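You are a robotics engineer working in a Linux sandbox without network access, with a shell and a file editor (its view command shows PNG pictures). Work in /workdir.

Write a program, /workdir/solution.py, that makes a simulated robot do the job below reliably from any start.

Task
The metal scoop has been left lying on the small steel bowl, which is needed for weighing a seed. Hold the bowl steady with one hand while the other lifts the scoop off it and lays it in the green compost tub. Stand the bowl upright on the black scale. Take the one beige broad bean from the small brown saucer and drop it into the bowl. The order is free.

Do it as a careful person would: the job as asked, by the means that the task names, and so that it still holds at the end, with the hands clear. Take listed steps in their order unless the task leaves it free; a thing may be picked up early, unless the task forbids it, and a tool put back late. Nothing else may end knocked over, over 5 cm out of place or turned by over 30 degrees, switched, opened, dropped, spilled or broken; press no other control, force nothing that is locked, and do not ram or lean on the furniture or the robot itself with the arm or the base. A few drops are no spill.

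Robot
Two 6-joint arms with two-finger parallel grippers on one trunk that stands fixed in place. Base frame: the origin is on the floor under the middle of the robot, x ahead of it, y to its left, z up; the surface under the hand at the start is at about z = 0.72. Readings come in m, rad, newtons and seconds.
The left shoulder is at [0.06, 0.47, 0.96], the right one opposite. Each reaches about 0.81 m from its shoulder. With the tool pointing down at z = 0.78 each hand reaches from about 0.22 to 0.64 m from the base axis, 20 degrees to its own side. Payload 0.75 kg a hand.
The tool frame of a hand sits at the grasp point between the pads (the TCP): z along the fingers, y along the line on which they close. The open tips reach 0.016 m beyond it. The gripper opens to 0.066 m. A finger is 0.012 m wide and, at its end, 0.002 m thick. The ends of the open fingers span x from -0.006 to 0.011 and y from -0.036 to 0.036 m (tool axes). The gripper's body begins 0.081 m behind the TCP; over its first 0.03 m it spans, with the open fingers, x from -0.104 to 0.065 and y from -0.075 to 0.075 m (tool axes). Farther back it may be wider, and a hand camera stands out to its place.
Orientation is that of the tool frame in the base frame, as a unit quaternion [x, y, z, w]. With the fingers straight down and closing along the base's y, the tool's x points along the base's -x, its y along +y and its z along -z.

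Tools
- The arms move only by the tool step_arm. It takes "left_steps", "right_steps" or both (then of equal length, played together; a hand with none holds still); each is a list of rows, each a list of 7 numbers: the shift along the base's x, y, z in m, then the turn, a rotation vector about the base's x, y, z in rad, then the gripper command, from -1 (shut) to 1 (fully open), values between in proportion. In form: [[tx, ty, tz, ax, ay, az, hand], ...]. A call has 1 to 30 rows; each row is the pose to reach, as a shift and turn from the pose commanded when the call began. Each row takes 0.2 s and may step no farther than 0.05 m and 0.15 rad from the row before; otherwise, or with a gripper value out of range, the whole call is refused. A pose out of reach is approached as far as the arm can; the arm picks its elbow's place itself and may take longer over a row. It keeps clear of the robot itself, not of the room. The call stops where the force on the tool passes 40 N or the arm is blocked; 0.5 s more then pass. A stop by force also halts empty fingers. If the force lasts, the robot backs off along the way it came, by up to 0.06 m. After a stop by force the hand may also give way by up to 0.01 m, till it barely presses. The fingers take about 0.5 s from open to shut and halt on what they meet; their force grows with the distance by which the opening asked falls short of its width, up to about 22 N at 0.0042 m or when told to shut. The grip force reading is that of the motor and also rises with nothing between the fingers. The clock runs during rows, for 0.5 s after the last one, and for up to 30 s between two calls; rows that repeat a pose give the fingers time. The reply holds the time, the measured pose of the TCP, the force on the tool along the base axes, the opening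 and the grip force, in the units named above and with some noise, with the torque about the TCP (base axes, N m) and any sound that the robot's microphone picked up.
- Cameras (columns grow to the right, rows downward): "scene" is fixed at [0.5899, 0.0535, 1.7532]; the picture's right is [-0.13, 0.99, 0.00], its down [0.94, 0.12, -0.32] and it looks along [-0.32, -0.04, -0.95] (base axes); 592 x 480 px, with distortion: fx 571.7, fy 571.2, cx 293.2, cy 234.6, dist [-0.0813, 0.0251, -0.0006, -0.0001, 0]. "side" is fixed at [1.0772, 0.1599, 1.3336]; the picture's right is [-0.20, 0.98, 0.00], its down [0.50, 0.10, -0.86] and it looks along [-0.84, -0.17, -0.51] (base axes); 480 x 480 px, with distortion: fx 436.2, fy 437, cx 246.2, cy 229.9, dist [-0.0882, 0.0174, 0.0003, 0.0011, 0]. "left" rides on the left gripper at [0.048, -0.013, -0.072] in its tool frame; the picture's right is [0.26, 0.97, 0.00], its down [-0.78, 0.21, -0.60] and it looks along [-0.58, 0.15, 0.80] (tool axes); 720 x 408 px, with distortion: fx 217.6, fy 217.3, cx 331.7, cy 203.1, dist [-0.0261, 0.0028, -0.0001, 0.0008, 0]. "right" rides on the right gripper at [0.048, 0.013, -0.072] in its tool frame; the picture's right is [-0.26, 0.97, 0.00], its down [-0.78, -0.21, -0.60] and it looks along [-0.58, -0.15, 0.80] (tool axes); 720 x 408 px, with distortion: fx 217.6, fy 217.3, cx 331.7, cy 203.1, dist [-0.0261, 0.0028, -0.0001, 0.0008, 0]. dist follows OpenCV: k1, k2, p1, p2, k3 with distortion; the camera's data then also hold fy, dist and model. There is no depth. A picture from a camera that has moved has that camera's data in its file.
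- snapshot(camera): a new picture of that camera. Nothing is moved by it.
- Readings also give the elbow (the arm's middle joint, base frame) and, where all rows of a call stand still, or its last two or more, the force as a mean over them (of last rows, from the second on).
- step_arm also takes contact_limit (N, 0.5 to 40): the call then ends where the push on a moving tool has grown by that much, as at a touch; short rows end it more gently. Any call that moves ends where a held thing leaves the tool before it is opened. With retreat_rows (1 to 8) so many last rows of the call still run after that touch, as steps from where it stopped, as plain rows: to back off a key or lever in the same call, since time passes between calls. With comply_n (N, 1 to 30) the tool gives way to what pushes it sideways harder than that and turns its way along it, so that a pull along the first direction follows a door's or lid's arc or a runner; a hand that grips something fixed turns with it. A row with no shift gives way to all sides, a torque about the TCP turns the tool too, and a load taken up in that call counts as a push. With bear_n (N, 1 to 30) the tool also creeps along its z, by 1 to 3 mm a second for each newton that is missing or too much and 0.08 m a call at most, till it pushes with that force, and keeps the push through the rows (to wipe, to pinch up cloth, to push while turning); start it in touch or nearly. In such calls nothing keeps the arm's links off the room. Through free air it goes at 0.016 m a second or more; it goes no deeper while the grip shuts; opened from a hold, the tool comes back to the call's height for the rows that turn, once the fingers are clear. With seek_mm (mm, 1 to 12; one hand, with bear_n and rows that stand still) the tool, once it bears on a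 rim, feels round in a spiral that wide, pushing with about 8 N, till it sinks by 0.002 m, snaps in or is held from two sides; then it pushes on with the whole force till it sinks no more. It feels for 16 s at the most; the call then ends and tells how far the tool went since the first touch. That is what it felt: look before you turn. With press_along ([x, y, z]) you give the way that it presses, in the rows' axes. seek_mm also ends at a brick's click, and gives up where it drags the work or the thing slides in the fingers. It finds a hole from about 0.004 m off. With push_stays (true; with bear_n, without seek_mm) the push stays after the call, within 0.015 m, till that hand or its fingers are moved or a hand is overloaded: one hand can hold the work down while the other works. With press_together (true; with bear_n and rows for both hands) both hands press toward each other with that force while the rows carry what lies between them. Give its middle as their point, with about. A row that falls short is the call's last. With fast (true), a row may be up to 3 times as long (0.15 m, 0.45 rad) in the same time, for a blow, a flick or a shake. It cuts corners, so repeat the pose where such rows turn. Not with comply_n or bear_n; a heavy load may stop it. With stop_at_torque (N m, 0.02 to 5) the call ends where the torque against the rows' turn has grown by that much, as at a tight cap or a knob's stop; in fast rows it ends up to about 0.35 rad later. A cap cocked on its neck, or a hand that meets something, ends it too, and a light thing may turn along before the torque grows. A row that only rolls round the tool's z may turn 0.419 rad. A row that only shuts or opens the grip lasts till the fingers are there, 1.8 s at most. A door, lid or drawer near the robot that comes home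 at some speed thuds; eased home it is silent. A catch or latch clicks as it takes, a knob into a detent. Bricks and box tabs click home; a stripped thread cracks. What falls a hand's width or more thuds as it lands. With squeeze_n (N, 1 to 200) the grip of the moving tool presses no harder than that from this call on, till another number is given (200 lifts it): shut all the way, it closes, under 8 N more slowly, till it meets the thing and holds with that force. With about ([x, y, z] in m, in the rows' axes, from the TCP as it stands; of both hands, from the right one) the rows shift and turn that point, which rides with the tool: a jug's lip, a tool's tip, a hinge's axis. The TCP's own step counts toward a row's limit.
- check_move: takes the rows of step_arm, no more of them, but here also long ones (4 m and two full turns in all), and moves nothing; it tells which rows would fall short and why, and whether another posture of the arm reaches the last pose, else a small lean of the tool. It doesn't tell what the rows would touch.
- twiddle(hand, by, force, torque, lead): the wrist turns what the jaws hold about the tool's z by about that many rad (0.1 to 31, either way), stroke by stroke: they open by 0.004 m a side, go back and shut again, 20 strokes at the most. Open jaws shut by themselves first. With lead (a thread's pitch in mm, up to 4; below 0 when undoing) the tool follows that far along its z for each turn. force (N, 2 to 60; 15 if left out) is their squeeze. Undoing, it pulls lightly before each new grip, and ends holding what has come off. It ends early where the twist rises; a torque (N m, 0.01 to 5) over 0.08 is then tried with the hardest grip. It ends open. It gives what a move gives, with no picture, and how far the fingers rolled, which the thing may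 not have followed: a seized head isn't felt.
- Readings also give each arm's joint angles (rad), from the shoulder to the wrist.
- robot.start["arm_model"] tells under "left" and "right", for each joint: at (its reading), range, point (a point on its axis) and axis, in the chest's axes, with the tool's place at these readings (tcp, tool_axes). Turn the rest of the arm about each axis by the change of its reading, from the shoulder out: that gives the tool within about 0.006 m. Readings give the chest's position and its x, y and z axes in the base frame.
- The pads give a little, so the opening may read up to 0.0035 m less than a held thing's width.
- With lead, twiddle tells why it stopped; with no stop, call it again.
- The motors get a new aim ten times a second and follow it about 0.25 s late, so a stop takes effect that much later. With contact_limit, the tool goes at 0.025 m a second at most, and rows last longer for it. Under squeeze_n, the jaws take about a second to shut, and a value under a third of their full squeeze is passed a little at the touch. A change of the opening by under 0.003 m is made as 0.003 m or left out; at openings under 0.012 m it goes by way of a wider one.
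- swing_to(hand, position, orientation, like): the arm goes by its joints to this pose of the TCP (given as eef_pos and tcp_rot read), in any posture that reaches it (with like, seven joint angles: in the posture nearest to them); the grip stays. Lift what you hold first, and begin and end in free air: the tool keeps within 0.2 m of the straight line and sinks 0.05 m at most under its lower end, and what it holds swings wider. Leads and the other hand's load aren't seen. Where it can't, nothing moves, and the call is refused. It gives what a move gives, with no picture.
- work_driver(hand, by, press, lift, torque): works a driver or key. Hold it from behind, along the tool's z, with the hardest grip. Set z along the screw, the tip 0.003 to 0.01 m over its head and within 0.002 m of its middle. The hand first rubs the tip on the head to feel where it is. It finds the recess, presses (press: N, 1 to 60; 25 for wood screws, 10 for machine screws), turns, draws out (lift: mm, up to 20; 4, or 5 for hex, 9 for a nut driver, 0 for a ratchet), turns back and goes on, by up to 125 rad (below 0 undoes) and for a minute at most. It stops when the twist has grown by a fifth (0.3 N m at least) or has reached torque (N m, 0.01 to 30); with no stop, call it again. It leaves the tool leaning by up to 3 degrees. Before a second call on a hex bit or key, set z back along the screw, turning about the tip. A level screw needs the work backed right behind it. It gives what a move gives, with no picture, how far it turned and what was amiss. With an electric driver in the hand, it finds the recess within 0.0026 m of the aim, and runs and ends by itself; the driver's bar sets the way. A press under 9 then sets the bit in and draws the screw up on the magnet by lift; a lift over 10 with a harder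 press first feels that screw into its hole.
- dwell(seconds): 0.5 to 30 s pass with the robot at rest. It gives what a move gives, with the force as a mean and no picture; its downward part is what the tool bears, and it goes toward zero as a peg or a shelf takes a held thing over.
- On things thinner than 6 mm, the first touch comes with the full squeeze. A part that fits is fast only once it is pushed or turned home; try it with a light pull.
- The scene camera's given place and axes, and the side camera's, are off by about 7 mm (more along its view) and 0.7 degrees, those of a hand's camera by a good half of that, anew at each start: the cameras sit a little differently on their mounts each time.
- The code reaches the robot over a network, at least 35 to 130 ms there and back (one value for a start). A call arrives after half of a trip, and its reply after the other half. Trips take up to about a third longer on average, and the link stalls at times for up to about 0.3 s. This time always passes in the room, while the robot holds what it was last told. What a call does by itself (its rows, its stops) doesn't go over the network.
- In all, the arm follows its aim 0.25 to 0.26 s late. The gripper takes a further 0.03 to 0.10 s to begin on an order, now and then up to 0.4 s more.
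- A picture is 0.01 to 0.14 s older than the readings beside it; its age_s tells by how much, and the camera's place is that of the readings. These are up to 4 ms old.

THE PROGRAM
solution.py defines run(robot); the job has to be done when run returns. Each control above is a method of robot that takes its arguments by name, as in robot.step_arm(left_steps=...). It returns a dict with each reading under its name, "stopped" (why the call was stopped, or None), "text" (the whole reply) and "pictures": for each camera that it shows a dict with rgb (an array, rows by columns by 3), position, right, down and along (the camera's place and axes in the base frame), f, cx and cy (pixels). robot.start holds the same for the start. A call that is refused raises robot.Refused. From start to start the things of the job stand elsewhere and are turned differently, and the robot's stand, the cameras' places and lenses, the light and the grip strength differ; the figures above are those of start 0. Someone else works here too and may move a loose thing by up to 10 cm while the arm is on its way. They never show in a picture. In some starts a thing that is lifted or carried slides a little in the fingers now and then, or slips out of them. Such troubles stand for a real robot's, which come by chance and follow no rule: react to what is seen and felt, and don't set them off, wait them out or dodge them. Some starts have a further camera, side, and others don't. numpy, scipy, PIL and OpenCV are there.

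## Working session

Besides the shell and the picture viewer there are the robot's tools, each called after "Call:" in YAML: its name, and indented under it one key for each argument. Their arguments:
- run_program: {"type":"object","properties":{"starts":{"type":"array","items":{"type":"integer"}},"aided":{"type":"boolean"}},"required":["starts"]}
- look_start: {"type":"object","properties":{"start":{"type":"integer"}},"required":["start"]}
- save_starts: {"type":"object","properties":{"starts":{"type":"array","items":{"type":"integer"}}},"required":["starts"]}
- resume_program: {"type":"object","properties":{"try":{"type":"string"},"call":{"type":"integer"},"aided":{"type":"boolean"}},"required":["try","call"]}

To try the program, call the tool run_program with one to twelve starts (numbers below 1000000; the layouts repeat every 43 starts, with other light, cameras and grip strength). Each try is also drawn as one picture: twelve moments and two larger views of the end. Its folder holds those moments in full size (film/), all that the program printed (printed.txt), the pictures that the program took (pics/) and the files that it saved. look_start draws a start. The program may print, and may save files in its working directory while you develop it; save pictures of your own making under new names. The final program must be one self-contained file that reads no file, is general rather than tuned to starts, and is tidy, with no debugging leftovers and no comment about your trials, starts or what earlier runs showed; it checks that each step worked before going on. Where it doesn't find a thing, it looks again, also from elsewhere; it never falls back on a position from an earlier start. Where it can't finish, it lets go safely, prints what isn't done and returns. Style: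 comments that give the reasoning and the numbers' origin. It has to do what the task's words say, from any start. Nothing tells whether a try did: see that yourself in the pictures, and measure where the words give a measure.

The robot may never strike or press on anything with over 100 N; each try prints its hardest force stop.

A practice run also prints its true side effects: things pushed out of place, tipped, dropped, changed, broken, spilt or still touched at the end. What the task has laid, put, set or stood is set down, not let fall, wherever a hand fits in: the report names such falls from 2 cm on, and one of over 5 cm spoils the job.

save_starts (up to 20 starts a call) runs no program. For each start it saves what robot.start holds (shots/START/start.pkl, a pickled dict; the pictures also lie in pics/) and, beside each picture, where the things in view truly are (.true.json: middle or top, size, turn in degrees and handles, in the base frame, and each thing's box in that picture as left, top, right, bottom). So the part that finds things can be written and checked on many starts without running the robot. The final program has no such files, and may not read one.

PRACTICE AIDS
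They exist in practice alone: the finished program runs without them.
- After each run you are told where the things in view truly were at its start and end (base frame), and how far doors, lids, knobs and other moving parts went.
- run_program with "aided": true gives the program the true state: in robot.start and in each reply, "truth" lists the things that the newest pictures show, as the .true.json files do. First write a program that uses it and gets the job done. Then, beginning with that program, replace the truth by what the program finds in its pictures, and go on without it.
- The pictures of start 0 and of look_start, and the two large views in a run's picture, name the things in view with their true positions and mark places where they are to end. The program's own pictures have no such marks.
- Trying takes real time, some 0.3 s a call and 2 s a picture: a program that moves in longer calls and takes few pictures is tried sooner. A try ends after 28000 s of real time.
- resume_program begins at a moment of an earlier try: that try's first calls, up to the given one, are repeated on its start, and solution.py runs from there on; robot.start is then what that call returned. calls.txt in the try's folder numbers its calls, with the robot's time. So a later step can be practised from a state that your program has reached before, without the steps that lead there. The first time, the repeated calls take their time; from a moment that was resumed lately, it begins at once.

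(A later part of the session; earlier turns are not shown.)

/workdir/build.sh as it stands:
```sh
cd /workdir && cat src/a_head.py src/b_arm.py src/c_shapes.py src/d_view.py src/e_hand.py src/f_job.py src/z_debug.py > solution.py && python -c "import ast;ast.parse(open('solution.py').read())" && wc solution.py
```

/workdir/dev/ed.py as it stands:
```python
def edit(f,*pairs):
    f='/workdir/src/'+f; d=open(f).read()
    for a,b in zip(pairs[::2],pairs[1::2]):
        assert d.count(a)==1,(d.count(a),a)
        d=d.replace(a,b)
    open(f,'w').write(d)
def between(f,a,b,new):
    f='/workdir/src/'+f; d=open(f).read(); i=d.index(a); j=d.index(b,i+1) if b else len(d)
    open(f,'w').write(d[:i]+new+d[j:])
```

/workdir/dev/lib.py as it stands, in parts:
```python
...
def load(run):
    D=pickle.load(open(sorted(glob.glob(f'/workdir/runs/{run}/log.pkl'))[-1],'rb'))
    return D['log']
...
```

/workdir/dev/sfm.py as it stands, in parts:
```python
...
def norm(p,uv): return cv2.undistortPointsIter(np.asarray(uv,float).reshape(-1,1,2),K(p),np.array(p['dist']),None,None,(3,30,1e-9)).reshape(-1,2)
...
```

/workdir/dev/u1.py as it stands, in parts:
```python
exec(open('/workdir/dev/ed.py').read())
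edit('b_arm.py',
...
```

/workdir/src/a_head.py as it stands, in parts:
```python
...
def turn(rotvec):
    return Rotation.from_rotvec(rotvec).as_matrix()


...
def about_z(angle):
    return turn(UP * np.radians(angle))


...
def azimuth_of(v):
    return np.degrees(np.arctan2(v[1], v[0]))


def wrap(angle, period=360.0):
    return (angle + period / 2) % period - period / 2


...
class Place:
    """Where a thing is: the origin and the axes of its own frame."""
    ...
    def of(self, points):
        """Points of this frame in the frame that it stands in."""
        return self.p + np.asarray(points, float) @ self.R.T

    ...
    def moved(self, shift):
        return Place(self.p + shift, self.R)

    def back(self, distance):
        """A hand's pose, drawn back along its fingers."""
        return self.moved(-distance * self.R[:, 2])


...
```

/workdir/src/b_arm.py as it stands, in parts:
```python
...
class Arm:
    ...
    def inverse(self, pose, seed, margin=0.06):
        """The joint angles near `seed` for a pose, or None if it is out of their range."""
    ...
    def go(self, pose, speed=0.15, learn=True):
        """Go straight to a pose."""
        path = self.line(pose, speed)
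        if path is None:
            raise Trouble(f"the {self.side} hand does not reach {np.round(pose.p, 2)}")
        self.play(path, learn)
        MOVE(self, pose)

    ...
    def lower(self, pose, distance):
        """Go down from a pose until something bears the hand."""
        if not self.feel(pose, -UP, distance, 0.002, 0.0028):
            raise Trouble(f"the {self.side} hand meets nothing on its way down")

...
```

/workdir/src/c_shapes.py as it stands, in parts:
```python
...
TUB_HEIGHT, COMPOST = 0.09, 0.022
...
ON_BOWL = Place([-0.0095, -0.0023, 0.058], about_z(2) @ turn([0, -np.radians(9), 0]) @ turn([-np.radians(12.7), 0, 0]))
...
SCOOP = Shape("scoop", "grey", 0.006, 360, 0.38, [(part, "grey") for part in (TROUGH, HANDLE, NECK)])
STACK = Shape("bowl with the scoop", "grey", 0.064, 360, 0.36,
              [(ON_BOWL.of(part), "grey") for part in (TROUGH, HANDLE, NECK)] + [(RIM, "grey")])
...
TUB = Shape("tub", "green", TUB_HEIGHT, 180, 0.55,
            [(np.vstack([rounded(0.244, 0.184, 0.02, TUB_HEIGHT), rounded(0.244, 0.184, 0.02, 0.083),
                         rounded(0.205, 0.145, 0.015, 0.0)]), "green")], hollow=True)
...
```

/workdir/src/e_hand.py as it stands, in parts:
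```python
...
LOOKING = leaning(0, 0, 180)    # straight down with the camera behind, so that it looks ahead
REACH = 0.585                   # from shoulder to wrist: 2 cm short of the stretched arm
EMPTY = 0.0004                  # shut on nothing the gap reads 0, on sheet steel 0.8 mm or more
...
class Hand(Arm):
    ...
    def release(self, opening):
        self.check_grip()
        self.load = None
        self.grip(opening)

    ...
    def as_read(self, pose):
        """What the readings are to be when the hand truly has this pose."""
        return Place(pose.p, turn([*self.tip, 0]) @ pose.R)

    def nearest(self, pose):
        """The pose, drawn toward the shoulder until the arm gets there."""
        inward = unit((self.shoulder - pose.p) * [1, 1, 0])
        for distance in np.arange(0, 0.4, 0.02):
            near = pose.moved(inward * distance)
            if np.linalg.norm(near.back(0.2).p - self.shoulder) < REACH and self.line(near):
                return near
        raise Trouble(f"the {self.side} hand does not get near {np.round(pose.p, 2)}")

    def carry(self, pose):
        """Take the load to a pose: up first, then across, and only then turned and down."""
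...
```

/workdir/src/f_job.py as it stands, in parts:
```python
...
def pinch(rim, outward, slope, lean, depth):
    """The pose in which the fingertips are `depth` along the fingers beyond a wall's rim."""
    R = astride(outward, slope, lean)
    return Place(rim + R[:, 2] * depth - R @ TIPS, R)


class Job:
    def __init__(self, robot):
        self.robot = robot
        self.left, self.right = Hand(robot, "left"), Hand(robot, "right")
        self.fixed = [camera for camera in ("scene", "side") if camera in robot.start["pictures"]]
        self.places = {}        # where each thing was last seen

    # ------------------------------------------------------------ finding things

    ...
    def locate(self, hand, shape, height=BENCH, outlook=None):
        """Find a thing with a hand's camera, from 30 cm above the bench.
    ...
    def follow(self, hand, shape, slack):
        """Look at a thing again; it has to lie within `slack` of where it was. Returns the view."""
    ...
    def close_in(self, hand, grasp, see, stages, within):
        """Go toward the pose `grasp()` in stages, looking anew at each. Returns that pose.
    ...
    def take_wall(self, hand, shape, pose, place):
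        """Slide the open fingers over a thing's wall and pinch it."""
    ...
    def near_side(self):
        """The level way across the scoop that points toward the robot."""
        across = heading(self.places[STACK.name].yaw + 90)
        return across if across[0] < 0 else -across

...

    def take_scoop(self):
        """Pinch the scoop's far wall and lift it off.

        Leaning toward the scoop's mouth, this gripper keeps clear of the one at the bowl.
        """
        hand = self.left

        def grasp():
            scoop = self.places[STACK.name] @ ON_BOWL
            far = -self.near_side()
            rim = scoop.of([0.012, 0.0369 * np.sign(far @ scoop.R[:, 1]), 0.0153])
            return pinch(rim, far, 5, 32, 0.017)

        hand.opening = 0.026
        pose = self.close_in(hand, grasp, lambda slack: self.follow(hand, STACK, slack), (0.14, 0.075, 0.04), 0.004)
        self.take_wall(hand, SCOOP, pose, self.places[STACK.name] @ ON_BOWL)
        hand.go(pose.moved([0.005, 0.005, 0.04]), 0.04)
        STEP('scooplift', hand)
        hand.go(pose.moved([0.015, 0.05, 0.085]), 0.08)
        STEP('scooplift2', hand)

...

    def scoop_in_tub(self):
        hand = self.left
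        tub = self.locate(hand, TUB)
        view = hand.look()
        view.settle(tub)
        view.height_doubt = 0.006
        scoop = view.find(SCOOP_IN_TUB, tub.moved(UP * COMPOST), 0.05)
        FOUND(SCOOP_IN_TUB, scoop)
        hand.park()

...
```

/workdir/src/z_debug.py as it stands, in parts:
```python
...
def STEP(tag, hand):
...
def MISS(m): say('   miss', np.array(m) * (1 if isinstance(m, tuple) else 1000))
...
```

Call:
run_program:
  starts: [12,25,2,3,5,6]
  aided: true

```text
start 12: the program ran to its end; ended at 218 s after 152 calls; force stops 0; side effects: none; picture: runs/012_start12/film.png
truly, at the start (base frame, m): weighing dish middle [0.355, 0.0, 0.743], turned -90.0 degrees; compost scoop middle [0.355, -0.009, 0.778], turned -89.0 degrees; compost tub middle [0.313, 0.313, 0.765], turned 85.0 degrees; seed scale pan top [0.343, -0.25, 0.738], turned -90.0 degrees; broad bean seed middle [0.23, -0.1, 0.727], turned -90.0 degrees; wire card holder middle [0.587, -0.33, 0.983], turned -90.0 degrees; seed scale middle [0.325, -0.25, 0.729], turned -90.0 degrees; tansy leaves middle [0.615, -0.141, 0.844], turned to 0.1 degrees (shut 0.0, open 75.0); tansy leaves middle [0.575, -0.02, 0.842], turned to 0.3 degrees (shut 0.0, open 75.0); seed scale tare button middle [0.239, -0.305, 0.739], slid to -0.0 (shut 0.0, open 0.002); tansy leaves middle [0.616, -0.088, 0.831], turned to 0.0 degrees (shut 0.0, open 75.0); bean saucer middle [0.23, -0.1, 0.73], turned -90.0 degrees; tansy plant middle [0.618, -0.119, 0.766], turned -86.0 degrees; tansy leaves middle [0.59, 0.033, 0.844], turned to -0.0 degrees (shut 0.0, open 75.0); tagetes leaves middle [0.619, -0.439, 0.882], turned to 0.1 degrees (shut 0.0, open 75.0); tansy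 leaves middle [0.701, -0.08, 0.873], turned to 0.4 degrees (shut 0.0, open 75.0)
truly, at the end (base frame, m): weighing dish middle [0.349, -0.251, 0.761], turned -138.0 degrees; compost scoop middle [0.314, 0.311, 0.761], turned -128.0 degrees; compost tub middle [0.313, 0.313, 0.765], turned 85.0 degrees; seed scale pan top [0.343, -0.25, 0.738], turned -90.0 degrees; broad bean seed middle [0.348, -0.257, 0.745], turned -38.0 degrees; wire card holder middle [0.587, -0.33, 0.983], turned -90.0 degrees; seed scale tare button middle [0.239, -0.305, 0.739], slid to -0.0 (shut 0.0, open 0.002); comfrey leaves middle [0.557, 0.41, 0.88], turned to 0.6 degrees (shut 0.0, open 75.0); comfrey leaves middle [0.566, 0.311, 0.871], turned to 0.2 degrees (shut 0.0, open 75.0); seed scale middle [0.325, -0.25, 0.729], turned -90.0 degrees; comfrey leaves middle [0.591, 0.386, 0.872], turned to -0.3 degrees (shut 0.0, open 75.0); comfrey leaves middle [0.571, 0.266, 0.861], turned to 0.0 degrees (shut 0.0, open 75.0); tagetes leaves middle [0.619, -0.439, 0.882], turned to 0.1 degrees (shut 0.0, open 75.0); comfrey plant middle [0.572, 0.284, 0.769], turned -93.0 degrees; comfrey plant middle [0.58, 0.402, 0.769], turned -87.0 degrees; tagetes leaves middle [0.615, -0.536, 0.88], turned to -0.0 degrees (shut 0.0, open 75.0)
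truly, parts that move: tansy leaves turns from 0 (shut) to 75 (open) degrees: 0.1 at the start, 0 to 0.1 on the way, 0 at the end; tansy leaves turns from 0 (shut) to 75 (open) degrees: 0.3 at the start, -0 to 0.3 on the way, 0.3 at the end; seed scale tare button slides from 0 (shut) to 2 (open) mm: -0 at the start, -0 to -0 on the way, -0 at the end; tagetes leaves turns from 0 (shut) to 75 (open) degrees: 0.1 at the start, 0.1 to 0.1 on the way, 0.1 at the end; tansy leaves turns from 0 (shut) to 75 (open) degrees: 0.4 at the start, 0.4 to 0.4 on the way, 0.4 at the end; comfrey leaves turns from 0 (shut) to 75 (open) degrees: 0.6 at the start, -0.3 to 0.6 on the way, -0.3 at the end; comfrey leaves turns from 0 (shut) to 75 (open) degrees: 0.2 at the start, 0 to 0.2 on the way, 0 at the end; tagetes leaves turns from 0 (shut) to 75 (open) degrees: 0.1 at the start, 0.1 to 0.1 on the way, 0.1 at the end

start 25: the program ran to its end; ended at 109 s after 74 calls; force stops 0; side effects: seed dish is still touched; picture: runs/012_start25/film.png
truly, at the start (base frame, m): weighing dish middle [0.455, -0.05, 0.743], turned -90.0 degrees; compost scoop middle [0.455, -0.06, 0.778], turned -89.0 degrees; compost tub middle [0.347, 0.321, 0.765], turned 114.0 degrees; seed scale pan top [0.443, -0.3, 0.738], turned -90.0 degrees; broad bean seed middle [0.33, -0.15, 0.727], turned -90.0 degrees; seed scale middle [0.425, -0.3, 0.729], turned -90.0 degrees; seed scale tare button middle [0.339, -0.355, 0.739], slid to -0.0 (shut 0.0, open 0.002); bean saucer middle [0.33, -0.15, 0.73], turned -90.0 degrees; wire card holder middle [0.687, -0.38, 0.983], turned -90.0 degrees; tansy leaves middle [0.715, -0.191, 0.844], turned to 0.1 degrees (shut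 0.0, open 75.0); comfrey leaves middle [0.671, 0.216, 0.861], turned to 0.0 degrees (shut 0.0, open 75.0); tansy leaves middle [0.674, -0.07, 0.842], turned to 0.3 degrees (shut 0.0, open 75.0); comfrey leaves middle [0.666, 0.261, 0.871], turned to 0.2 degrees (shut 0.0, open 75.0); tansy leaves middle [0.716, -0.139, 0.831], turned to 0.0 degrees (shut 0.0, open 75.0); tansy leaves middle [0.69, -0.018, 0.844], turned to -0.0 degrees (shut 0.0, open 75.0); tagetes leaves middle [0.719, -0.489, 0.882], turned to 0.1 degrees (shut 0.0, open 75.0)
truly, at the end (base frame, m): weighing dish middle [0.455, -0.049, 0.744], turned -88.0 degrees; compost scoop middle [0.454, -0.06, 0.779], turned -89.0 degrees; compost tub middle [0.347, 0.321, 0.765], turned 114.0 degrees; seed scale pan top [0.443, -0.3, 0.738], turned -90.0 degrees; broad bean seed middle [0.33, -0.15, 0.727], turned -90.0 degrees; bean saucer middle [0.33, -0.15, 0.73], turned -90.0 degrees; tansy leaves middle [0.674, -0.07, 0.842], turned to 0.3 degrees (shut 0.0, open 75.0); tansy leaves middle [0.69, -0.018, 0.844], turned to -0.0 degrees (shut 0.0, open 75.0); tansy plant middle [0.688, -0.043, 0.766], turned -93.0 degrees; tansy leaves middle [0.716, -0.139, 0.831], turned to 0.0 degrees (shut 0.0, open 75.0); seed scale middle [0.425, -0.3, 0.729], turned -90.0 degrees; tansy plant middle [0.718, -0.169, 0.766], turned -86.0 degrees; tansy leaves middle [0.715, -0.191, 0.844], turned to 0.1 degrees (shut 0.0, open 75.0); tansy leaves middle [0.787, -0.041, 0.856], turned to 0.3 degrees (shut 0.0, open 75.0); tansy crate middle [0.781, -0.099, 0.778], turned -92.0 degrees; tansy leaves middle [0.788, 0.039, 0.879], turned to 0.3 degrees (shut 0.0, open 75.0)
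truly, parts that move: seed scale tare button slides from 0 (shut) to 2 (open) mm: -0 at the start, -0 to -0 on the way, -0 at the end; tansy leaves turns from 0 (shut) to 75 (open) degrees: 0.1 at the start, 0 to 0.1 on the way, 0.1 at the end; comfrey leaves turns from 0 (shut) to 75 (open) degrees: 0 at the start, 0 to 0.2 on the way, 0.2 at the end; tansy leaves turns from 0 (shut) to 75 (open) degrees: 0.3 at the start, -0 to 0.3 on the way, -0 at the end; tagetes leaves turns from 0 (shut) to 75 (open) degrees: 0.1 at the start, 0.1 to 0.1 on the way, 0.1 at the end; comfrey leaves turns from 0 (shut) to 75 (open) degrees: 0.6 at the start, 0 to 0.6 on the way, 0 at the end; comfrey leaves turns from 0 (shut) to 75 (open) degrees: 0.6 at the start, -0.3 to 0.6 on the way, 0.6 at the end; tansy leaves turns from 0 (shut) to 75 (open) degrees: 0.3 at the start, 0.3 to 0.3 on the way, 0.3 at the end
clear_bowl: the left hand is at the end of its reach
clear_bowl: the left hand is at the end of its reach
clear_bowl: the left hand is at the end of its reach

start 2: the program ran to its end; ended at 229 s after 152 calls; force stops 0; side effects: none; picture: runs/012_start2/film.png
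truly, at the start (base frame, m): weighing dish middle [0.405, 0.0, 0.743], turned -90.0 degrees; compost scoop middle [0.405, -0.01, 0.778], turned -89.0 degrees; compost tub middle [0.337, 0.293, 0.765], turned -158.0 degrees; seed scale pan top [0.393, -0.25, 0.738], turned -90.0 degrees; broad bean seed middle [0.28, -0.1, 0.727], turned -90.0 degrees; bean saucer middle [0.28, -0.1, 0.73], turned -90.0 degrees; seed scale middle [0.375, -0.25, 0.729], turned -90.0 degrees; seed scale tare button middle [0.289, -0.305, 0.739], slid to -0.0 (shut 0.0, open 0.002); wire card holder middle [0.637, -0.33, 0.983], turned -90.0 degrees; tansy leaves middle [0.625, -0.02, 0.842], turned to 0.3 degrees (shut 0.0, open 75.0); tansy leaves middle [0.64, 0.032, 0.844], turned to -0.0 degrees (shut 0.0, open 75.0); tansy leaves middle [0.665, -0.141, 0.844], turned to 0.1 degrees (shut 0.0, open 75.0); comfrey leaves middle [0.621, 0.266, 0.861], turned to 0.0 degrees (shut 0.0, open 75.0); comfrey leaves middle [0.616, 0.311, 0.871], turned to 0.2 degrees (shut 0.0, open 75.0); tansy leaves middle [0.666, -0.089, 0.831], turned to 0.0 degrees (shut 0.0, open 75.0)
truly, at the end (base frame, m): weighing dish middle [0.398, -0.25, 0.761], turned -142.0 degrees; compost scoop middle [0.338, 0.282, 0.762], turned -131.0 degrees; compost tub middle [0.337, 0.293, 0.765], turned -158.0 degrees; seed scale pan top [0.393, -0.25, 0.738], turned -90.0 degrees; broad bean seed middle [0.396, -0.252, 0.745], turned -97.0 degrees; seed scale tare button middle [0.289, -0.305, 0.739], slid to -0.0 (shut 0.0, open 0.002); seed scale middle [0.375, -0.25, 0.729], turned -90.0 degrees; comfrey leaves middle [0.607, 0.41, 0.88], turned to 0.6 degrees (shut 0.0, open 75.0); wire card holder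 middle [0.637, -0.33, 0.983], turned -90.0 degrees; comfrey leaves middle [0.616, 0.311, 0.871], turned to 0.2 degrees (shut 0.0, open 75.0); comfrey leaves middle [0.621, 0.266, 0.861], turned to 0.0 degrees (shut 0.0, open 75.0); comfrey leaves middle [0.641, 0.385, 0.872], turned to -0.3 degrees (shut 0.0, open 75.0); bean saucer middle [0.275, -0.1, 0.73], turned -90.0 degrees; tagetes leaves middle [0.669, -0.439, 0.882], turned to 0.1 degrees (shut 0.0, open 75.0); comfrey plant middle [0.622, 0.284, 0.769], turned -93.0 degrees; comfrey plant middle [0.63, 0.402, 0.769], turned -87.0 degrees
truly, parts that move: seed scale tare button slides from 0 (shut) to 2 (open) mm: -0 at the start, -0 to -0 on the way, -0 at the end; tansy leaves turns from 0 (shut) to 75 (open) degrees: 0.3 at the start, -0 to 0.3 on the way, -0 at the end; tansy leaves turns from 0 (shut) to 75 (open) degrees: 0.1 at the start, 0 to 0.1 on the way, 0 at the end; comfrey leaves turns from 0 (shut) to 75 (open) degrees: 0 at the start, 0 to 0.2 on the way, 0 at the end; comfrey leaves turns from 0 (shut) to 75 (open) degrees: 0.6 at the start, -0.3 to 0.6 on the way, -0.3 at the end; tagetes leaves turns from 0 (shut) to 75 (open) degrees: 0.1 at the start, 0.1 to 0.1 on the way, 0.1 at the end; tansy leaves turns from 0 (shut) to 75 (open) degrees: 0.3 at the start, 0.3 to 0.3 on the way, 0.3 at the end; comfrey leaves turns from 0 (shut) to 75 (open) degrees: 0 at the start, 0 to 0.6 on the way, 0.6 at the end

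start 3: the program ran to its end; ended at 223 s after 151 calls; force stops 0; side effects: none; picture: runs/012_start3/film.png
truly, at the start (base frame, m): weighing dish middle [0.405, 0.05, 0.743], turned -90.0 degrees; compost scoop middle [0.405, 0.041, 0.778], turned -89.0 degrees; compost tub middle [0.361, 0.384, 0.765], turned 102.0 degrees; seed scale pan top [0.393, -0.2, 0.738], turned -90.0 degrees; broad bean seed middle [0.28, -0.05, 0.727], turned -90.0 degrees; seed scale middle [0.375, -0.2, 0.729], turned -90.0 degrees; bean saucer middle [0.28, -0.05, 0.73], turned -90.0 degrees; seed scale tare button middle [0.289, -0.255, 0.739], slid to -0.0 (shut 0.0, open 0.002); wire card holder middle [0.637, -0.28, 0.983], turned -90.0 degrees; tansy leaves middle [0.625, 0.03, 0.842], turned to 0.3 degrees (shut 0.0, open 75.0); tansy leaves middle [0.665, -0.091, 0.844], turned to 0.1 degrees (shut 0.0, open 75.0); tansy leaves middle [0.666, -0.038, 0.831], turned to 0.0 degrees (shut 0.0, open 75.0); tansy leaves middle [0.64, 0.083, 0.844], turned to -0.0 degrees (shut 0.0, open 75.0); comfrey leaves middle [0.621, 0.316, 0.861], turned to 0.0 degrees (shut 0.0, open 75.0); comfrey leaves middle [0.616, 0.361, 0.871], turned to 0.2 degrees (shut 0.0, open 75.0); tansy plant middle [0.668, -0.069, 0.766], turned -86.0 degrees
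truly, at the end (base frame, m): weighing dish middle [0.397, -0.2, 0.761], turned -138.0 degrees; compost scoop middle [0.364, 0.38, 0.762], turned -111.0 degrees; compost tub middle [0.361, 0.384, 0.765], turned 102.0 degrees; seed scale pan top [0.393, -0.2, 0.738], turned -90.0 degrees; broad bean seed middle [0.395, -0.211, 0.745], turned -90.0 degrees; seed scale tare button middle [0.289, -0.255, 0.739], slid to -0.0 (shut 0.0, open 0.002); seed scale middle [0.375, -0.2, 0.729], turned -90.0 degrees; wire card holder middle [0.637, -0.28, 0.983], turned -90.0 degrees; comfrey leaves middle [0.616, 0.361, 0.871], turned to 0.2 degrees (shut 0.0, open 75.0); comfrey leaves middle [0.607, 0.46, 0.88], turned to 0.6 degrees (shut 0.0, open 75.0); comfrey leaves middle [0.621, 0.316, 0.861], turned to 0.0 degrees (shut 0.0, open 75.0); comfrey leaves middle [0.641, 0.436, 0.872], turned to -0.3 degrees (shut 0.0, open 75.0); tagetes leaves middle [0.669, -0.389, 0.882], turned to 0.1 degrees (shut 0.0, open 75.0); tagetes leaves middle [0.665, -0.486, 0.88], turned to -0.0 degrees (shut 0.0, open 75.0); comfrey plant middle [0.622, 0.334, 0.769], turned -93.0 degrees; bean saucer middle [0.282, -0.05, 0.73], turned -90.0 degrees
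truly, parts that move: seed scale tare button slides from 0 (shut) to 2 (open) mm: -0 at the start, -0 to -0 on the way, -0 at the end; tansy leaves turns from 0 (shut) to 75 (open) degrees: 0.3 at the start, -0 to 0.3 on the way, 0.3 at the end; tansy leaves turns from 0 (shut) to 75 (open) degrees: 0.1 at the start, 0 to 0.1 on the way, 0 at the end; comfrey leaves turns from 0 (shut) to 75 (open) degrees: 0 at the start, 0 to 0.2 on the way, 0 at the end; comfrey leaves turns from 0 (shut) to 75 (open) degrees: 0.6 at the start, -0.3 to 0.6 on the way, -0.3 at the end; tagetes leaves turns from 0 (shut) to 75 (open) degrees: 0.1 at the start, 0.1 to 0.1 on the way, 0.1 at the end; tagetes leaves turns from 0 (shut) to 75 (open) degrees: -0 at the start, -0 to -0 on the way, -0 at the end; tagetes leaves turns from 0 (shut) to 75 (open) degrees: 0.1 at the start, 0.1 to 0.1 on the way, 0.1 at the end

start 5: the program ran to its end; ended at 82 s after 57 calls; force stops 3, the hardest at 40 N; side effects: scoop is still touched; seed dish is still touched; picture: runs/012_start5/film.png
truly, at the start (base frame, m): weighing dish middle [0.455, -0.05, 0.743], turned -90.0 degrees; compost scoop middle [0.455, -0.06, 0.778], turned -89.0 degrees; compost tub middle [0.334, 0.32, 0.765], turned -94.0 degrees; seed scale pan top [0.443, -0.3, 0.738], turned -90.0 degrees; broad bean seed middle [0.33, -0.15, 0.727], turned -90.0 degrees; seed scale middle [0.425, -0.3, 0.729], turned -90.0 degrees; bean saucer middle [0.33, -0.15, 0.73], turned -90.0 degrees; seed scale tare button middle [0.339, -0.355, 0.739], slid to -0.0 (shut 0.0, open 0.002); wire card holder middle [0.687, -0.38, 0.983], turned -90.0 degrees; tansy leaves middle [0.715, -0.191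, 0.844], turned to 0.1 degrees (shut 0.0, open 75.0); tansy leaves middle [0.674, -0.07, 0.842], turned to 0.3 degrees (shut 0.0, open 75.0); tansy leaves middle [0.716, -0.139, 0.831], turned to 0.0 degrees (shut 0.0, open 75.0); tansy leaves middle [0.69, -0.018, 0.844], turned to -0.0 degrees (shut 0.0, open 75.0); tansy plant middle [0.718, -0.169, 0.766], turned -86.0 degrees; tansy plant middle [0.688, -0.043, 0.766], turned -93.0 degrees; tagetes leaves middle [0.719, -0.489, 0.882], turned to 0.1 degrees (shut 0.0, open 75.0)
truly, at the end (base frame, m): weighing dish middle [0.451, -0.046, 0.745], turned -88.0 degrees; compost scoop middle [0.463, -0.049, 0.859], turned -87.0 degrees; compost tub middle [0.334, 0.32, 0.765], turned -94.0 degrees; seed scale pan top [0.443, -0.3, 0.738], turned -90.0 degrees; broad bean seed middle [0.33, -0.15, 0.727], turned -90.0 degrees; bean saucer middle [0.33, -0.15, 0.73], turned -90.0 degrees; tansy leaves middle [0.674, -0.07, 0.842], turned to 0.3 degrees (shut 0.0, open 75.0); tansy leaves middle [0.69, -0.018, 0.844], turned to -0.0 degrees (shut 0.0, open 75.0); tansy plant middle [0.688, -0.043, 0.766], turned -93.0 degrees; tansy leaves middle [0.716, -0.139, 0.831], turned to 0.0 degrees (shut 0.0, open 75.0); seed scale middle [0.425, -0.3, 0.729], turned -90.0 degrees; tansy leaves middle [0.715, -0.191, 0.844], turned to 0.1 degrees (shut 0.0, open 75.0); tansy plant middle [0.718, -0.169, 0.766], turned -86.0 degrees; tansy leaves middle [0.787, -0.041, 0.856], turned to 0.3 degrees (shut 0.0, open 75.0); tansy leaves middle [0.788, 0.039, 0.879], turned to 0.3 degrees (shut 0.0, open 75.0); comfrey leaves middle [0.671, 0.216, 0.861], turned to 0.0 degrees (shut 0.0, open 75.0)
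truly, parts that move: seed scale tare button slides from 0 (shut) to 2 (open) mm: -0 at the start, -0 to -0 on the way, -0 at the end; tansy leaves turns from 0 (shut) to 75 (open) degrees: 0.1 at the start, 0 to 0.1 on the way, 0.1 at the end; tansy leaves turns from 0 (shut) to 75 (open) degrees: 0.3 at the start, -0 to 0.3 on the way, -0 at the end; tagetes leaves turns from 0 (shut) to 75 (open) degrees: 0.1 at the start, 0.1 to 0.1 on the way, 0.1 at the end; comfrey leaves turns from 0 (shut) to 75 (open) degrees: 0.6 at the start, -0.3 to 0.6 on the way, 0.6 at the end; comfrey leaves turns from 0 (shut) to 75 (open) degrees: 0.2 at the start, 0 to 0.2 on the way, 0.2 at the end; comfrey leaves turns from 0 (shut) to 75 (open) degrees: 0 at the start, 0 to 0 on the way, 0 at the end; tansy leaves turns from 0 (shut) to 75 (open) degrees: 0.3 at the start, 0.3 to 0.3 on the way, 0.3 at the end
clear_bowl: the left arm was stopped: stopped in row 3 (left hand): the force on the tool passed its limit at 40 N (the readings are from after the stop); the commanded pose is now the measured one
clear_bowl: the left arm was stopped: stopped in row 3 (left hand): the force on the tool passed its limit at 40 N (the readings are from after the stop); the commanded pose is now the measured one
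clear_bowl: the left arm was stopped: stopped in row 3 (left hand): the force on the tool passed its limit at 40 N (the readings are from after the stop); the commanded pose is now the measured one

start 6: the program ran to its end; ended at 77 s after 49 calls; force stops 2, the hardest at 40 N; side effects: seed dish is still touched; picture: runs/012_start6/film.png
truly, at the start (base frame, m): weighing dish middle [0.455, -0.05, 0.743], turned -90.0 degrees; compost scoop middle [0.455, -0.06, 0.778], turned -89.0 degrees; compost tub middle [0.355, 0.243, 0.765], turned 105.0 degrees; seed scale pan top [0.443, -0.3, 0.738], turned -90.0 degrees; broad bean seed middle [0.33, -0.15, 0.727], turned -90.0 degrees; bean saucer middle [0.33, -0.15, 0.73], turned -90.0 degrees; comfrey leaves middle [0.671, 0.216, 0.861], turned to 0.0 degrees (shut 0.0, open 75.0); seed scale middle [0.425, -0.3, 0.729], turned -90.0 degrees; seed scale tare button middle [0.339, -0.355, 0.739], slid to -0.0 (shut 0.0, open 0.002); comfrey leaves middle [0.666, 0.261, 0.871], turned to 0.2 degrees (shut 0.0, open 75.0); tansy leaves middle [0.69, -0.018, 0.844], turned to -0.0 degrees (shut 0.0, open 75.0); tansy leaves middle [0.674, -0.07, 0.842], turned to 0.3 degrees (shut 0.0, open 75.0); comfrey plant middle [0.672, 0.234, 0.769], turned -93.0 degrees; comfrey leaves middle [0.657, 0.36, 0.88], turned to 0.6 degrees (shut 0.0, open 75.0); tansy plant middle [0.688, -0.043, 0.766], turned -93.0 degrees; comfrey leaves middle [0.691, 0.335, 0.872], turned to -0.3 degrees (shut 0.0, open 75.0)
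truly, at the end (base frame, m): weighing dish middle [0.454, -0.05, 0.744], turned -89.0 degrees; compost scoop middle [0.453, -0.06, 0.779], turned -88.0 degrees; compost tub middle [0.355, 0.243, 0.765], turned 105.0 degrees; seed scale pan top [0.443, -0.3, 0.738], turned -90.0 degrees; broad bean seed middle [0.33, -0.15, 0.727], turned -90.0 degrees; bean saucer middle [0.33, -0.15, 0.73], turned -90.0 degrees; tansy leaves middle [0.674, -0.07, 0.842], turned to 0.3 degrees (shut 0.0, open 75.0); tansy leaves middle [0.69, -0.018, 0.844], turned to -0.0 degrees (shut 0.0, open 75.0); tansy plant middle [0.688, -0.043, 0.766], turned -93.0 degrees; tansy leaves middle [0.716, -0.139, 0.831], turned to 0.0 degrees (shut 0.0, open 75.0); seed scale middle [0.425, -0.3, 0.729], turned -90.0 degrees; tansy leaves middle [0.715, -0.191, 0.844], turned to 0.1 degrees (shut 0.0, open 75.0); tansy plant middle [0.718, -0.169, 0.766], turned -86.0 degrees; tansy leaves middle [0.787, -0.041, 0.856], turned to 0.3 degrees (shut 0.0, open 75.0); tansy crate middle [0.781, -0.099, 0.778], turned -92.0 degrees; tansy leaves middle [0.788, 0.039, 0.879], turned to 0.3 degrees (shut 0.0, open 75.0)
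truly, parts that move: comfrey leaves turns from 0 (shut) to 75 (open) degrees: 0 at the start, 0 to 0.2 on the way, 0.2 at the end; seed scale tare button slides from 0 (shut) to 2 (open) mm: -0 at the start, -0 to -0 on the way, -0 at the end; tansy leaves turns from 0 (shut) to 75 (open) degrees: -0 at the start, -0 to 0.3 on the way, -0 at the end; comfrey leaves turns from 0 (shut) to 75 (open) degrees: 0.6 at the start, -0.3 to 0.6 on the way, 0.6 at the end; tansy leaves turns from 0 (shut) to 75 (open) degrees: 0.3 at the start, 0.3 to 0.3 on the way, 0.3 at the end; tansy leaves turns from 0 (shut) to 75 (open) degrees: 0.1 at the start, 0 to 0.1 on the way, 0.1 at the end; tagetes leaves turns from 0 (shut) to 75 (open) degrees: 0.1 at the start, 0.1 to 0.1 on the way, 0.1 at the end; comfrey leaves turns from 0 (shut) to 75 (open) degrees: 0 at the start, 0 to 0 on the way, 0 at the end
clear_bowl: the left hand is at the end of its reach
clear_bowl: the left arm was stopped: stopped in row 3 (left hand): the force on the tool passed its limit at 40 N (the readings are from after the stop); the commanded pose is now the measured one
clear_bowl: the left arm was stopped: stopped in row 3 (left hand): the force on the tool passed its limit at 40 N (the readings are from after the stop); the commanded pose is now the measured one
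```

```bash
cd /workdir && for s in 25 5 6; do grep -n -A22 "held bowl" runs/012_start$s/out.txt | grep -E " l t=|feel|STACK|TROUBLE" | cut -c1-210 | head -12; echo; done; grep -E "feel|miss" runs/012_start{12,2,3}/out.txt | cut -c10-240; python - <<'E'
import pickle,numpy as np
s=pickle.load(open('shots/0/start.pkl','rb'))
for k,v in s['arm_model']['left'].items(): print(k,np.round(v,3).tolist())
E
```

```text
40-  l t=53 to [505.7  11.2 918.3] err [ -5.   -2.9 -19.3] deg [ 1.3  2.5 -0.7] way [ 1  1 -1  1  1 -1] q [0.65, 1.07, 0.45, 0.55, 1.42, -0.99] Fz -1.2 gap 25.9
42-     STACK [452.7 -57.6 726.2] yaw 89 tip [-0.7 -0. ] q 0.51 s 0.74 off [-2.3 -8.6  7.2] trueyaw -88.0
43-  l t=56 to [493.6 -21.4 872.7] err [-0.9  6.7 -4.4] deg [0.9 0.4 0.3] way [ 1  1  1 -1 -1  1] q [0.7, 1.04, 0.6, 0.5, 1.23, -0.96] Fz 1.0 gap 25.9
45-     STACK [453.5 -49.9 726.4] yaw 90 tip [-2.3 -0.7] q 0.48 s 0.58 off [-1.5 -0.9  7.4] trueyaw -88.0
46-  l t=59 to [490.9 -31.1 843. ] err [-1.   1.1 -2. ] deg [ 0.3 -0.5 -0.6] way [ 1  1  1  1 -1 -1] q [0.72, 1.08, 0.64, 0.54, 1.12, -1.02] Fz 2.1 gap 25.9
48-     STACK [454.9 -51.  725.6] yaw 90 tip [-2.7 -0.6] q 0.52 s 0.48 off [-0.1 -2.   6.6] trueyaw -88.0
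50-    feel 5:-0.7/1N 10:-1.0/3N 15:-0.3/2N 20:-1.0/3N
51-TROUBLE the left hand is at the end of its reach
54-  l t=70 to [493.3 -19.8 856.8] err [5.3 2.5 4.8] deg [-0.6 -0.4  0.5] way [-1 -1  1  1  1 -1] q [0.69, 1.01, 0.72, 0.57, 1.1, -1.02] Fz -7.1 gap 25.9
55-  l t=71 to [485.2  -2.4 890. ] err [0.8 0.4 0.1] deg [ 0.1 -0.   0.2] way [-1 -1  1  1 -1 -1] q [0.69, 0.87, 0.89, 0.58, 1.08, -1.04] Fz -3.0 gap 25.9
56-  l t=74 to [498.6  25.2 924. ] err [-2.2  1.  -3.9] deg [0.2 0.5 0.3] way [-1 -1 -1 -1  1 -1] q [0.63, 0.82, 0.87, 0.57, 1.18, -1.05] Fz -7.9 gap 25.9
58-     STACK [454.7 -51.8 724.8] yaw 90 tip [-2.6 -0.6] q 0.51 s 0.74 off [-0.3 -2.8  5.8] trueyaw -88.0

35-  l t=49 to [493.5  22.6 918.2] err [ -6.7   1.1 -21.1] deg [ 1.9  2.7 -0.1] way [ 1  1 -1  1  1 -1] q [0.66, 0.86, 0.85, 0.51, 1.21, -1.02] Fz -2.5 gap 26.0
37-     STACK [444.9 -59.1 712.3] yaw 88 tip [ 1.  -4.1] q 0.49 s 0.83 off [ -8.1 -10.1  -6.7] trueyaw -88.0
38-  l t=52 to [481.7 -25.4 860.3] err [ 0.7 -0.2 -1.8] deg [-0.1 -0.1 -0.3] way [ 1  1 -1 -1 -1  1] q [0.74, 1.0, 0.71, 0.46, 1.12, -1.0] Fz 0.5 gap 26.0
40-     STACK [445.4 -46.  720.3] yaw 88 tip [ 0. -5.] q 0.48 s 0.62 off [-7.6  3.   1.3] trueyaw -88.0
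41-  l t=55 to [480.7 -29.5 837.9] err [-1.1  1.2  0.2] deg [-0.1  0.4 -0.4] way [ 1  1  1  1 -1 -1] q [0.75, 1.01, 0.77, 0.49, 1.04, -1.05] Fz 4.9 gap 26.0
43-     STACK [446.6 -43.9 719.8] yaw 88 tip [-1.1 -4.8] q 0.52 s 0.55 off [-6.4  5.1  0.8] trueyaw -88.0
45-    feel 5:-0.0/4N 10:0.3/1N 15:-0.2/1N 20:-0.2/3N 25:-0.2/3N 30:-0.7/2N 35:0.4/3N 40:-0.2/4N
50-  l t=69 to [486.2 -43.7 843.4] err [-1.1 -1.1 -1.8] deg [ 0.   0.1 -0.1] way [-1 -1 -1 -1  1  1] q [0.76, 1.09, 0.6, 0.48, 1.1, -1.0] Fz -10.6 gap 2.2
54-TROUBLE the left arm was stopped: stopped in row 3 (left hand): the force on the tool passed its limit at 40 N (the readings are from after the stop); the commanded pose is now the measured one

40-  l t=55 to [496.   20.4 917.3] err [ -1.2   0.4 -18. ] deg [1.1 2.4 0.2] way [ 1  1 -1  1  1 -1] q [0.66, 0.87, 0.82, 0.48, 1.19, -0.91] Fz -2.8 gap 26.1
42-     STACK [453.9 -56.3 716.7] yaw 92 tip [ 0.8 -0.6] q 0.52 s 0.80 off [ 0.9 -6.3 -2.3] trueyaw -89.0
43-  l t=58 to [492.4 -19.7 864.2] err [-0.6  1.2 -0.5] deg [ 0.2  0.1 -0.3] way [ 1  1 -1 -1  1 -1] q [0.72, 1.03, 0.63, 0.48, 1.18, -0.92] Fz -0.9 gap 26.1
45-     STACK [451.1 -51.1 718.5] yaw 91 tip [-0.3 -1.4] q 0.51 s 0.66 off [-1.9 -1.1 -0.5] trueyaw -89.0
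46-  l t=61 to [487.7 -32.6 835.8] err [-2.8  2.4 -6.4] deg [ 0.5  0.8 -0. ] way [ 1  1  1  1 -1 -1] q [0.74, 1.08, 0.66, 0.5, 1.1, -0.96] Fz 4.9 gap 26.1
48-     STACK [450.5 -50.2 718.6] yaw 90 tip [-1.  -2.1] q 0.53 s 0.54 off [-2.5 -0.2 -0.4] trueyaw -89.0
50-    feel 5:1.0/3N 10:0.8/2N 15:0.8/2N 20:0.4/3N
51-TROUBLE the left hand is at the end of its reach
55-TROUBLE the left arm was stopped: stopped in row 3 (left hand): the force on the tool passed its limit at 40 N (the readings are from after the stop); the commanded pose is now the measured one

start12/out.txt:   miss [ 0.7  0.1 24.1]
start12/out.txt:    feel 5:-0.4/4N 10:-0.2/5N 14:-0.8/6N 19:-0.6/5N 24:-0.5/5N
start12/out.txt:   miss [ 1.8  0.6 40. ]
start12/out.txt:    feel 5:0.7/6N 10:-0.1/4N 15:-0.1/5N 20:0.2/4N 25:-0.4/6N 30:0.2/5N 35:-0.5/6N 40:0.0/6N
start12/out.txt:    feel 2:-0.4/4N 4:-0.3/4N 6:-0.1/6N 8:-0.0/4N 10:0.4/4N 12:-0.0/5N 14:0.1/5N 16:-0.0/6N 18:0.2/6N 20:0.6/7N 22:0.4/8N 23:1.3/7N 25:1.1/8N 27:1.9/8N 29:2.7/10N 31:3.1/12N 33:3.5/14N 35:4.2/14N 37:4.5/14N 39:5.2/15
start12/out.txt:    feel 2:-1.2/6N 4:-0.6/5N 6:0.6/6N 8:2.3/10N 10:4.1/14N
start12/out.txt:   miss [-45  20   6]
start12/out.txt:   miss [ 0.5  0.2 20.1]
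start12/out.txt:    feel 2:1.8/7N 4:4.0/10N
start12/out.txt:   miss [ 0.8  1.2 45.4]
start2/out.txt:   miss [ 0.5  1.8 23.5]
start2/out.txt:    feel 5:-2.8/5N 9:-0.9/5N 14:-1.2/5N 19:-1.0/5N 23:-1.8/6N
start2/out.txt:   miss [ 0.6  4.1 41.3]
start2/out.txt:   miss [ 1.   1.6 37.2]
start2/out.txt:    feel 5:0.6/6N 11:1.1/2N 16:0.3/4N 21:0.7/4N 27:-0.4/4N 32:-1.0/4N 37:-0.7/5N
start2/out.txt:    feel 2:0.4/4N 4:0.8/4N 6:0.8/4N 8:0.6/3N 10:-0.3/3N 12:0.3/5N 14:0.5/4N 16:0.8/4N 18:1.1/4N 20:0.7/4N 22:2.5/5N 23:2.1/5N 25:2.7/6N 27:3.3/7N 29:3.2/7N 31:3.5/8N 33:4.2/9N 35:4.3/9N 37:4.8/10N 39:5.1/11N 41:6.0/1
start2/out.txt:    feel 2:-0.7/4N 4:-2.2/6N 6:-1.3/3N 8:0.4/-8N 10:2.2/11N 12:4.0/14N
start2/out.txt:   miss [0 0 0]
start2/out.txt:   miss [ 2.1  0.5 21.9]
start2/out.txt:    feel 2:0.3/4N 4:1.9/6N 6:3.9/14N
start2/out.txt:   miss [ 4.   1.1 44. ]
start3/out.txt:   miss [ 0.5  0.1 22.8]
start3/out.txt:    feel 5:-2.5/5N 9:-0.6/4N 14:-0.2/4N 18:-0.3/6N 23:-0.4/6N
start3/out.txt:   miss [ 0.6  1.3 39.5]
start3/out.txt:    feel 5:-0.6/5N 10:-0.4/3N 15:-0.8/4N 20:-0.7/4N 25:-0.4/5N 30:-0.8/4N 35:-0.4/5N 40:-0.1/6N
start3/out.txt:    feel 2:1.3/2N 4:0.8/3N 6:1.0/3N 8:1.0/4N 10:1.2/4N 12:1.6/5N 14:1.0/6N 16:1.4/2N 18:1.6/5N 20:1.8/7N 22:1.8/6N 23:2.3/7N 25:2.8/8N 27:2.7/10N 29:4.0/9N 31:4.3/10N 33:4.9/11N 35:5.9/12N 37:6.2/14N 39:7.1/14N
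start3/out.txt:    feel 2:-1.1/4N 4:-0.8/5N 6:0.4/4N 8:-0.7/5N 10:1.0/8N 12:2.6/14N 14:4.7/16N
start3/out.txt:   miss [0 0 0]
start3/out.txt:   miss [ 3.5  2.3 19.3]
start3/out.txt:    feel 2:0.8/6N 4:0.9/4N 6:2.9/6N 8:4.8/12N
start3/out.txt:   miss [ 1.7  0.7 46.4]
at [0.732, 0.233, 0.0, 1.447, 0.0, 1.472, 0.73]
range [[-3.054, 3.054], [-1.815, 1.222], [0.0, 0.0], [0.035, 3.107], [-3.054, 3.054], [-1.833, 2.199], [-3.054, 3.054]]
point [[0.06, 0.47, -0.048], [0.06, 0.47, 0.0], [0.06, 0.47, 0.0], [0.154, 0.385, 0.278], [0.302, 0.252, 0.256], [0.376, 0.186, 0.246], [0.375, 0.186, 0.141]]
axis [[0.0, 0.0, -1.0], [0.669, 0.744, 0.0], [0.0, 0.0, 0.0], [0.669, 0.744, 0.0], [-0.739, 0.665, 0.109], [0.669, 0.744, -0.0], [0.008, -0.007, 1.0]]Traceback (most recent call last):
  File "<stdin>", line 3, in <module>
    return _wrapfunc(a, 'round', decimals=decimals, out=out)
    return _wrapit(obj, method, *args, **kwds)
    result = getattr(arr, method)(*args, **kwds)
numpy._core._exceptions._UFuncOutputCastingError: Cannot cast ufunc 'multiply' output from dtype('float64') to dtype('bool') with casting rule 'same_kind'
```

```bash
cd /workdir && cat > dev/u3.py <<'E'
exec(open('/workdir/dev/ed.py').read())
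edit('e_hand.py','''REACH = 0.585                   # from shoulder to wrist: 2 cm short of the stretched arm''',
'''REACH = 0.575                   # shoulder to wrist, 3 cm short of a straight arm: there the force reading runs away''',
'''    def nearest(self, pose):''','''    def overreach(self, pose):
        return np.linalg.norm(pose.back(0.2).p - self.shoulder) - REACH

    def nearest(self, pose):''',
'''np.linalg.norm(near.back(0.2).p - self.shoulder) < REACH and''','''self.overreach(near) < 0.005 and''')
between('f_job.py','    def take_scoop(','    def scoop_in_tub(','''    def wall_grasp(self, stretch):
        """The left hand on the scoop's far wall; leaning toward the mouth, it keeps clear of the right hand.

        With `stretch` it leans more toward its shoulder, which gains 3.5 cm of reach for each 1.
        """
        scoop, far = self.places[STACK.name] @ ON_BOWL, -self.near_side()
        rim = scoop.of([0.012 + 0.006 * stretch, 0.0369 * np.sign(far @ scoop.R[:, 1]), 0.0153])
        return pinch(rim, far, 5 - 8 * stretch, 32 + 8 * stretch, 0.017 + 0.002 * stretch)

    def take_scoop(self):
        hand = self.left
        stretch = np.clip(hand.overreach(self.wall_grasp(0)) / 0.035 + 0.2, 0.0, 1.4)
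        MISS((stretch * 10,))
        hand.opening = 0.026
        pose = self.close_in(hand, lambda: self.wall_grasp(stretch), lambda slack: self.follow(hand, STACK, slack),
                             (0.13, 0.075, 0.04), 0.004)
        scoop = self.places[STACK.name] @ ON_BOWL
        self.take_wall(hand, SCOOP, pose, scoop)
        # In the tub the hand may lean by 29 degrees, or its camera would meet the rim.
        self.attitude = turn([0, -np.radians(3 + 8 * stretch), 0]) @ about_z(-scoop.yaw) @ scoop.R
        hand.go(pose.moved([0.0, 0.005, 0.04]), 0.04)
        STEP('scooplift', hand)
        hand.go(pose.moved([0.0, 0.06, 0.085]), 0.08)
        STEP('scooplift2', hand)

    def lay_scoop(self):
        hand = self.left

        def over(tub, lowest):
            """The hand's pose with the scoop's plan in the middle of the tub's.

            The scoop is as long as the tub's floor, so it goes in on the diagonal.
            """
            nonlocal yaw
            yaw = min((tub.yaw + a for a in (30, -30, 150, -150)), key=lambda other: abs(wrap(other - yaw)))
            R = about_z(yaw) @ self.attitude
            plan = SCOOP.corners @ R.T @ tub.R
            middle = (plan.max(0) + plan.min(0)) / 2
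            return Place(tub.of([-middle[0], -middle[1], lowest - plan[:, 2].min()]), R) @ hand.hold.inverse()

        yaw = (hand.pose @ hand.hold).yaw
        yaw += wrap(60 - azimuth_of(hand.pose.R[:, 0]))
        self.locate(hand, TUB, outlook=lambda tub: over(tub, TUB_HEIGHT + 0.035))
        STEP('nearTub', hand)
        hand.carry(hand.as_read(over(self.places[TUB.name], TUB_HEIGHT + 0.018)))
        self.follow(hand, TUB, 0.025)
        pose = hand.as_read(over(self.places[TUB.name], COMPOST + 0.015))
        hand.go(pose, 0.05, learn=False)
        STEP('intub0', hand)
        hand.lower(pose, 0.06)
        STEP('intub', hand)
        hand.release(0.02)
        STEP('released', hand)

''')
edit('f_job.py','''        self.places = {}        # where each thing was last seen
''','''        self.places = {}        # where each thing was last seen
        self.attitude = None    # how the held scoop is to be tilted in the tub
''')
E
python dev/u3.py && sh build.sh
```

```text
 1191  7011 58334 solution.py
```

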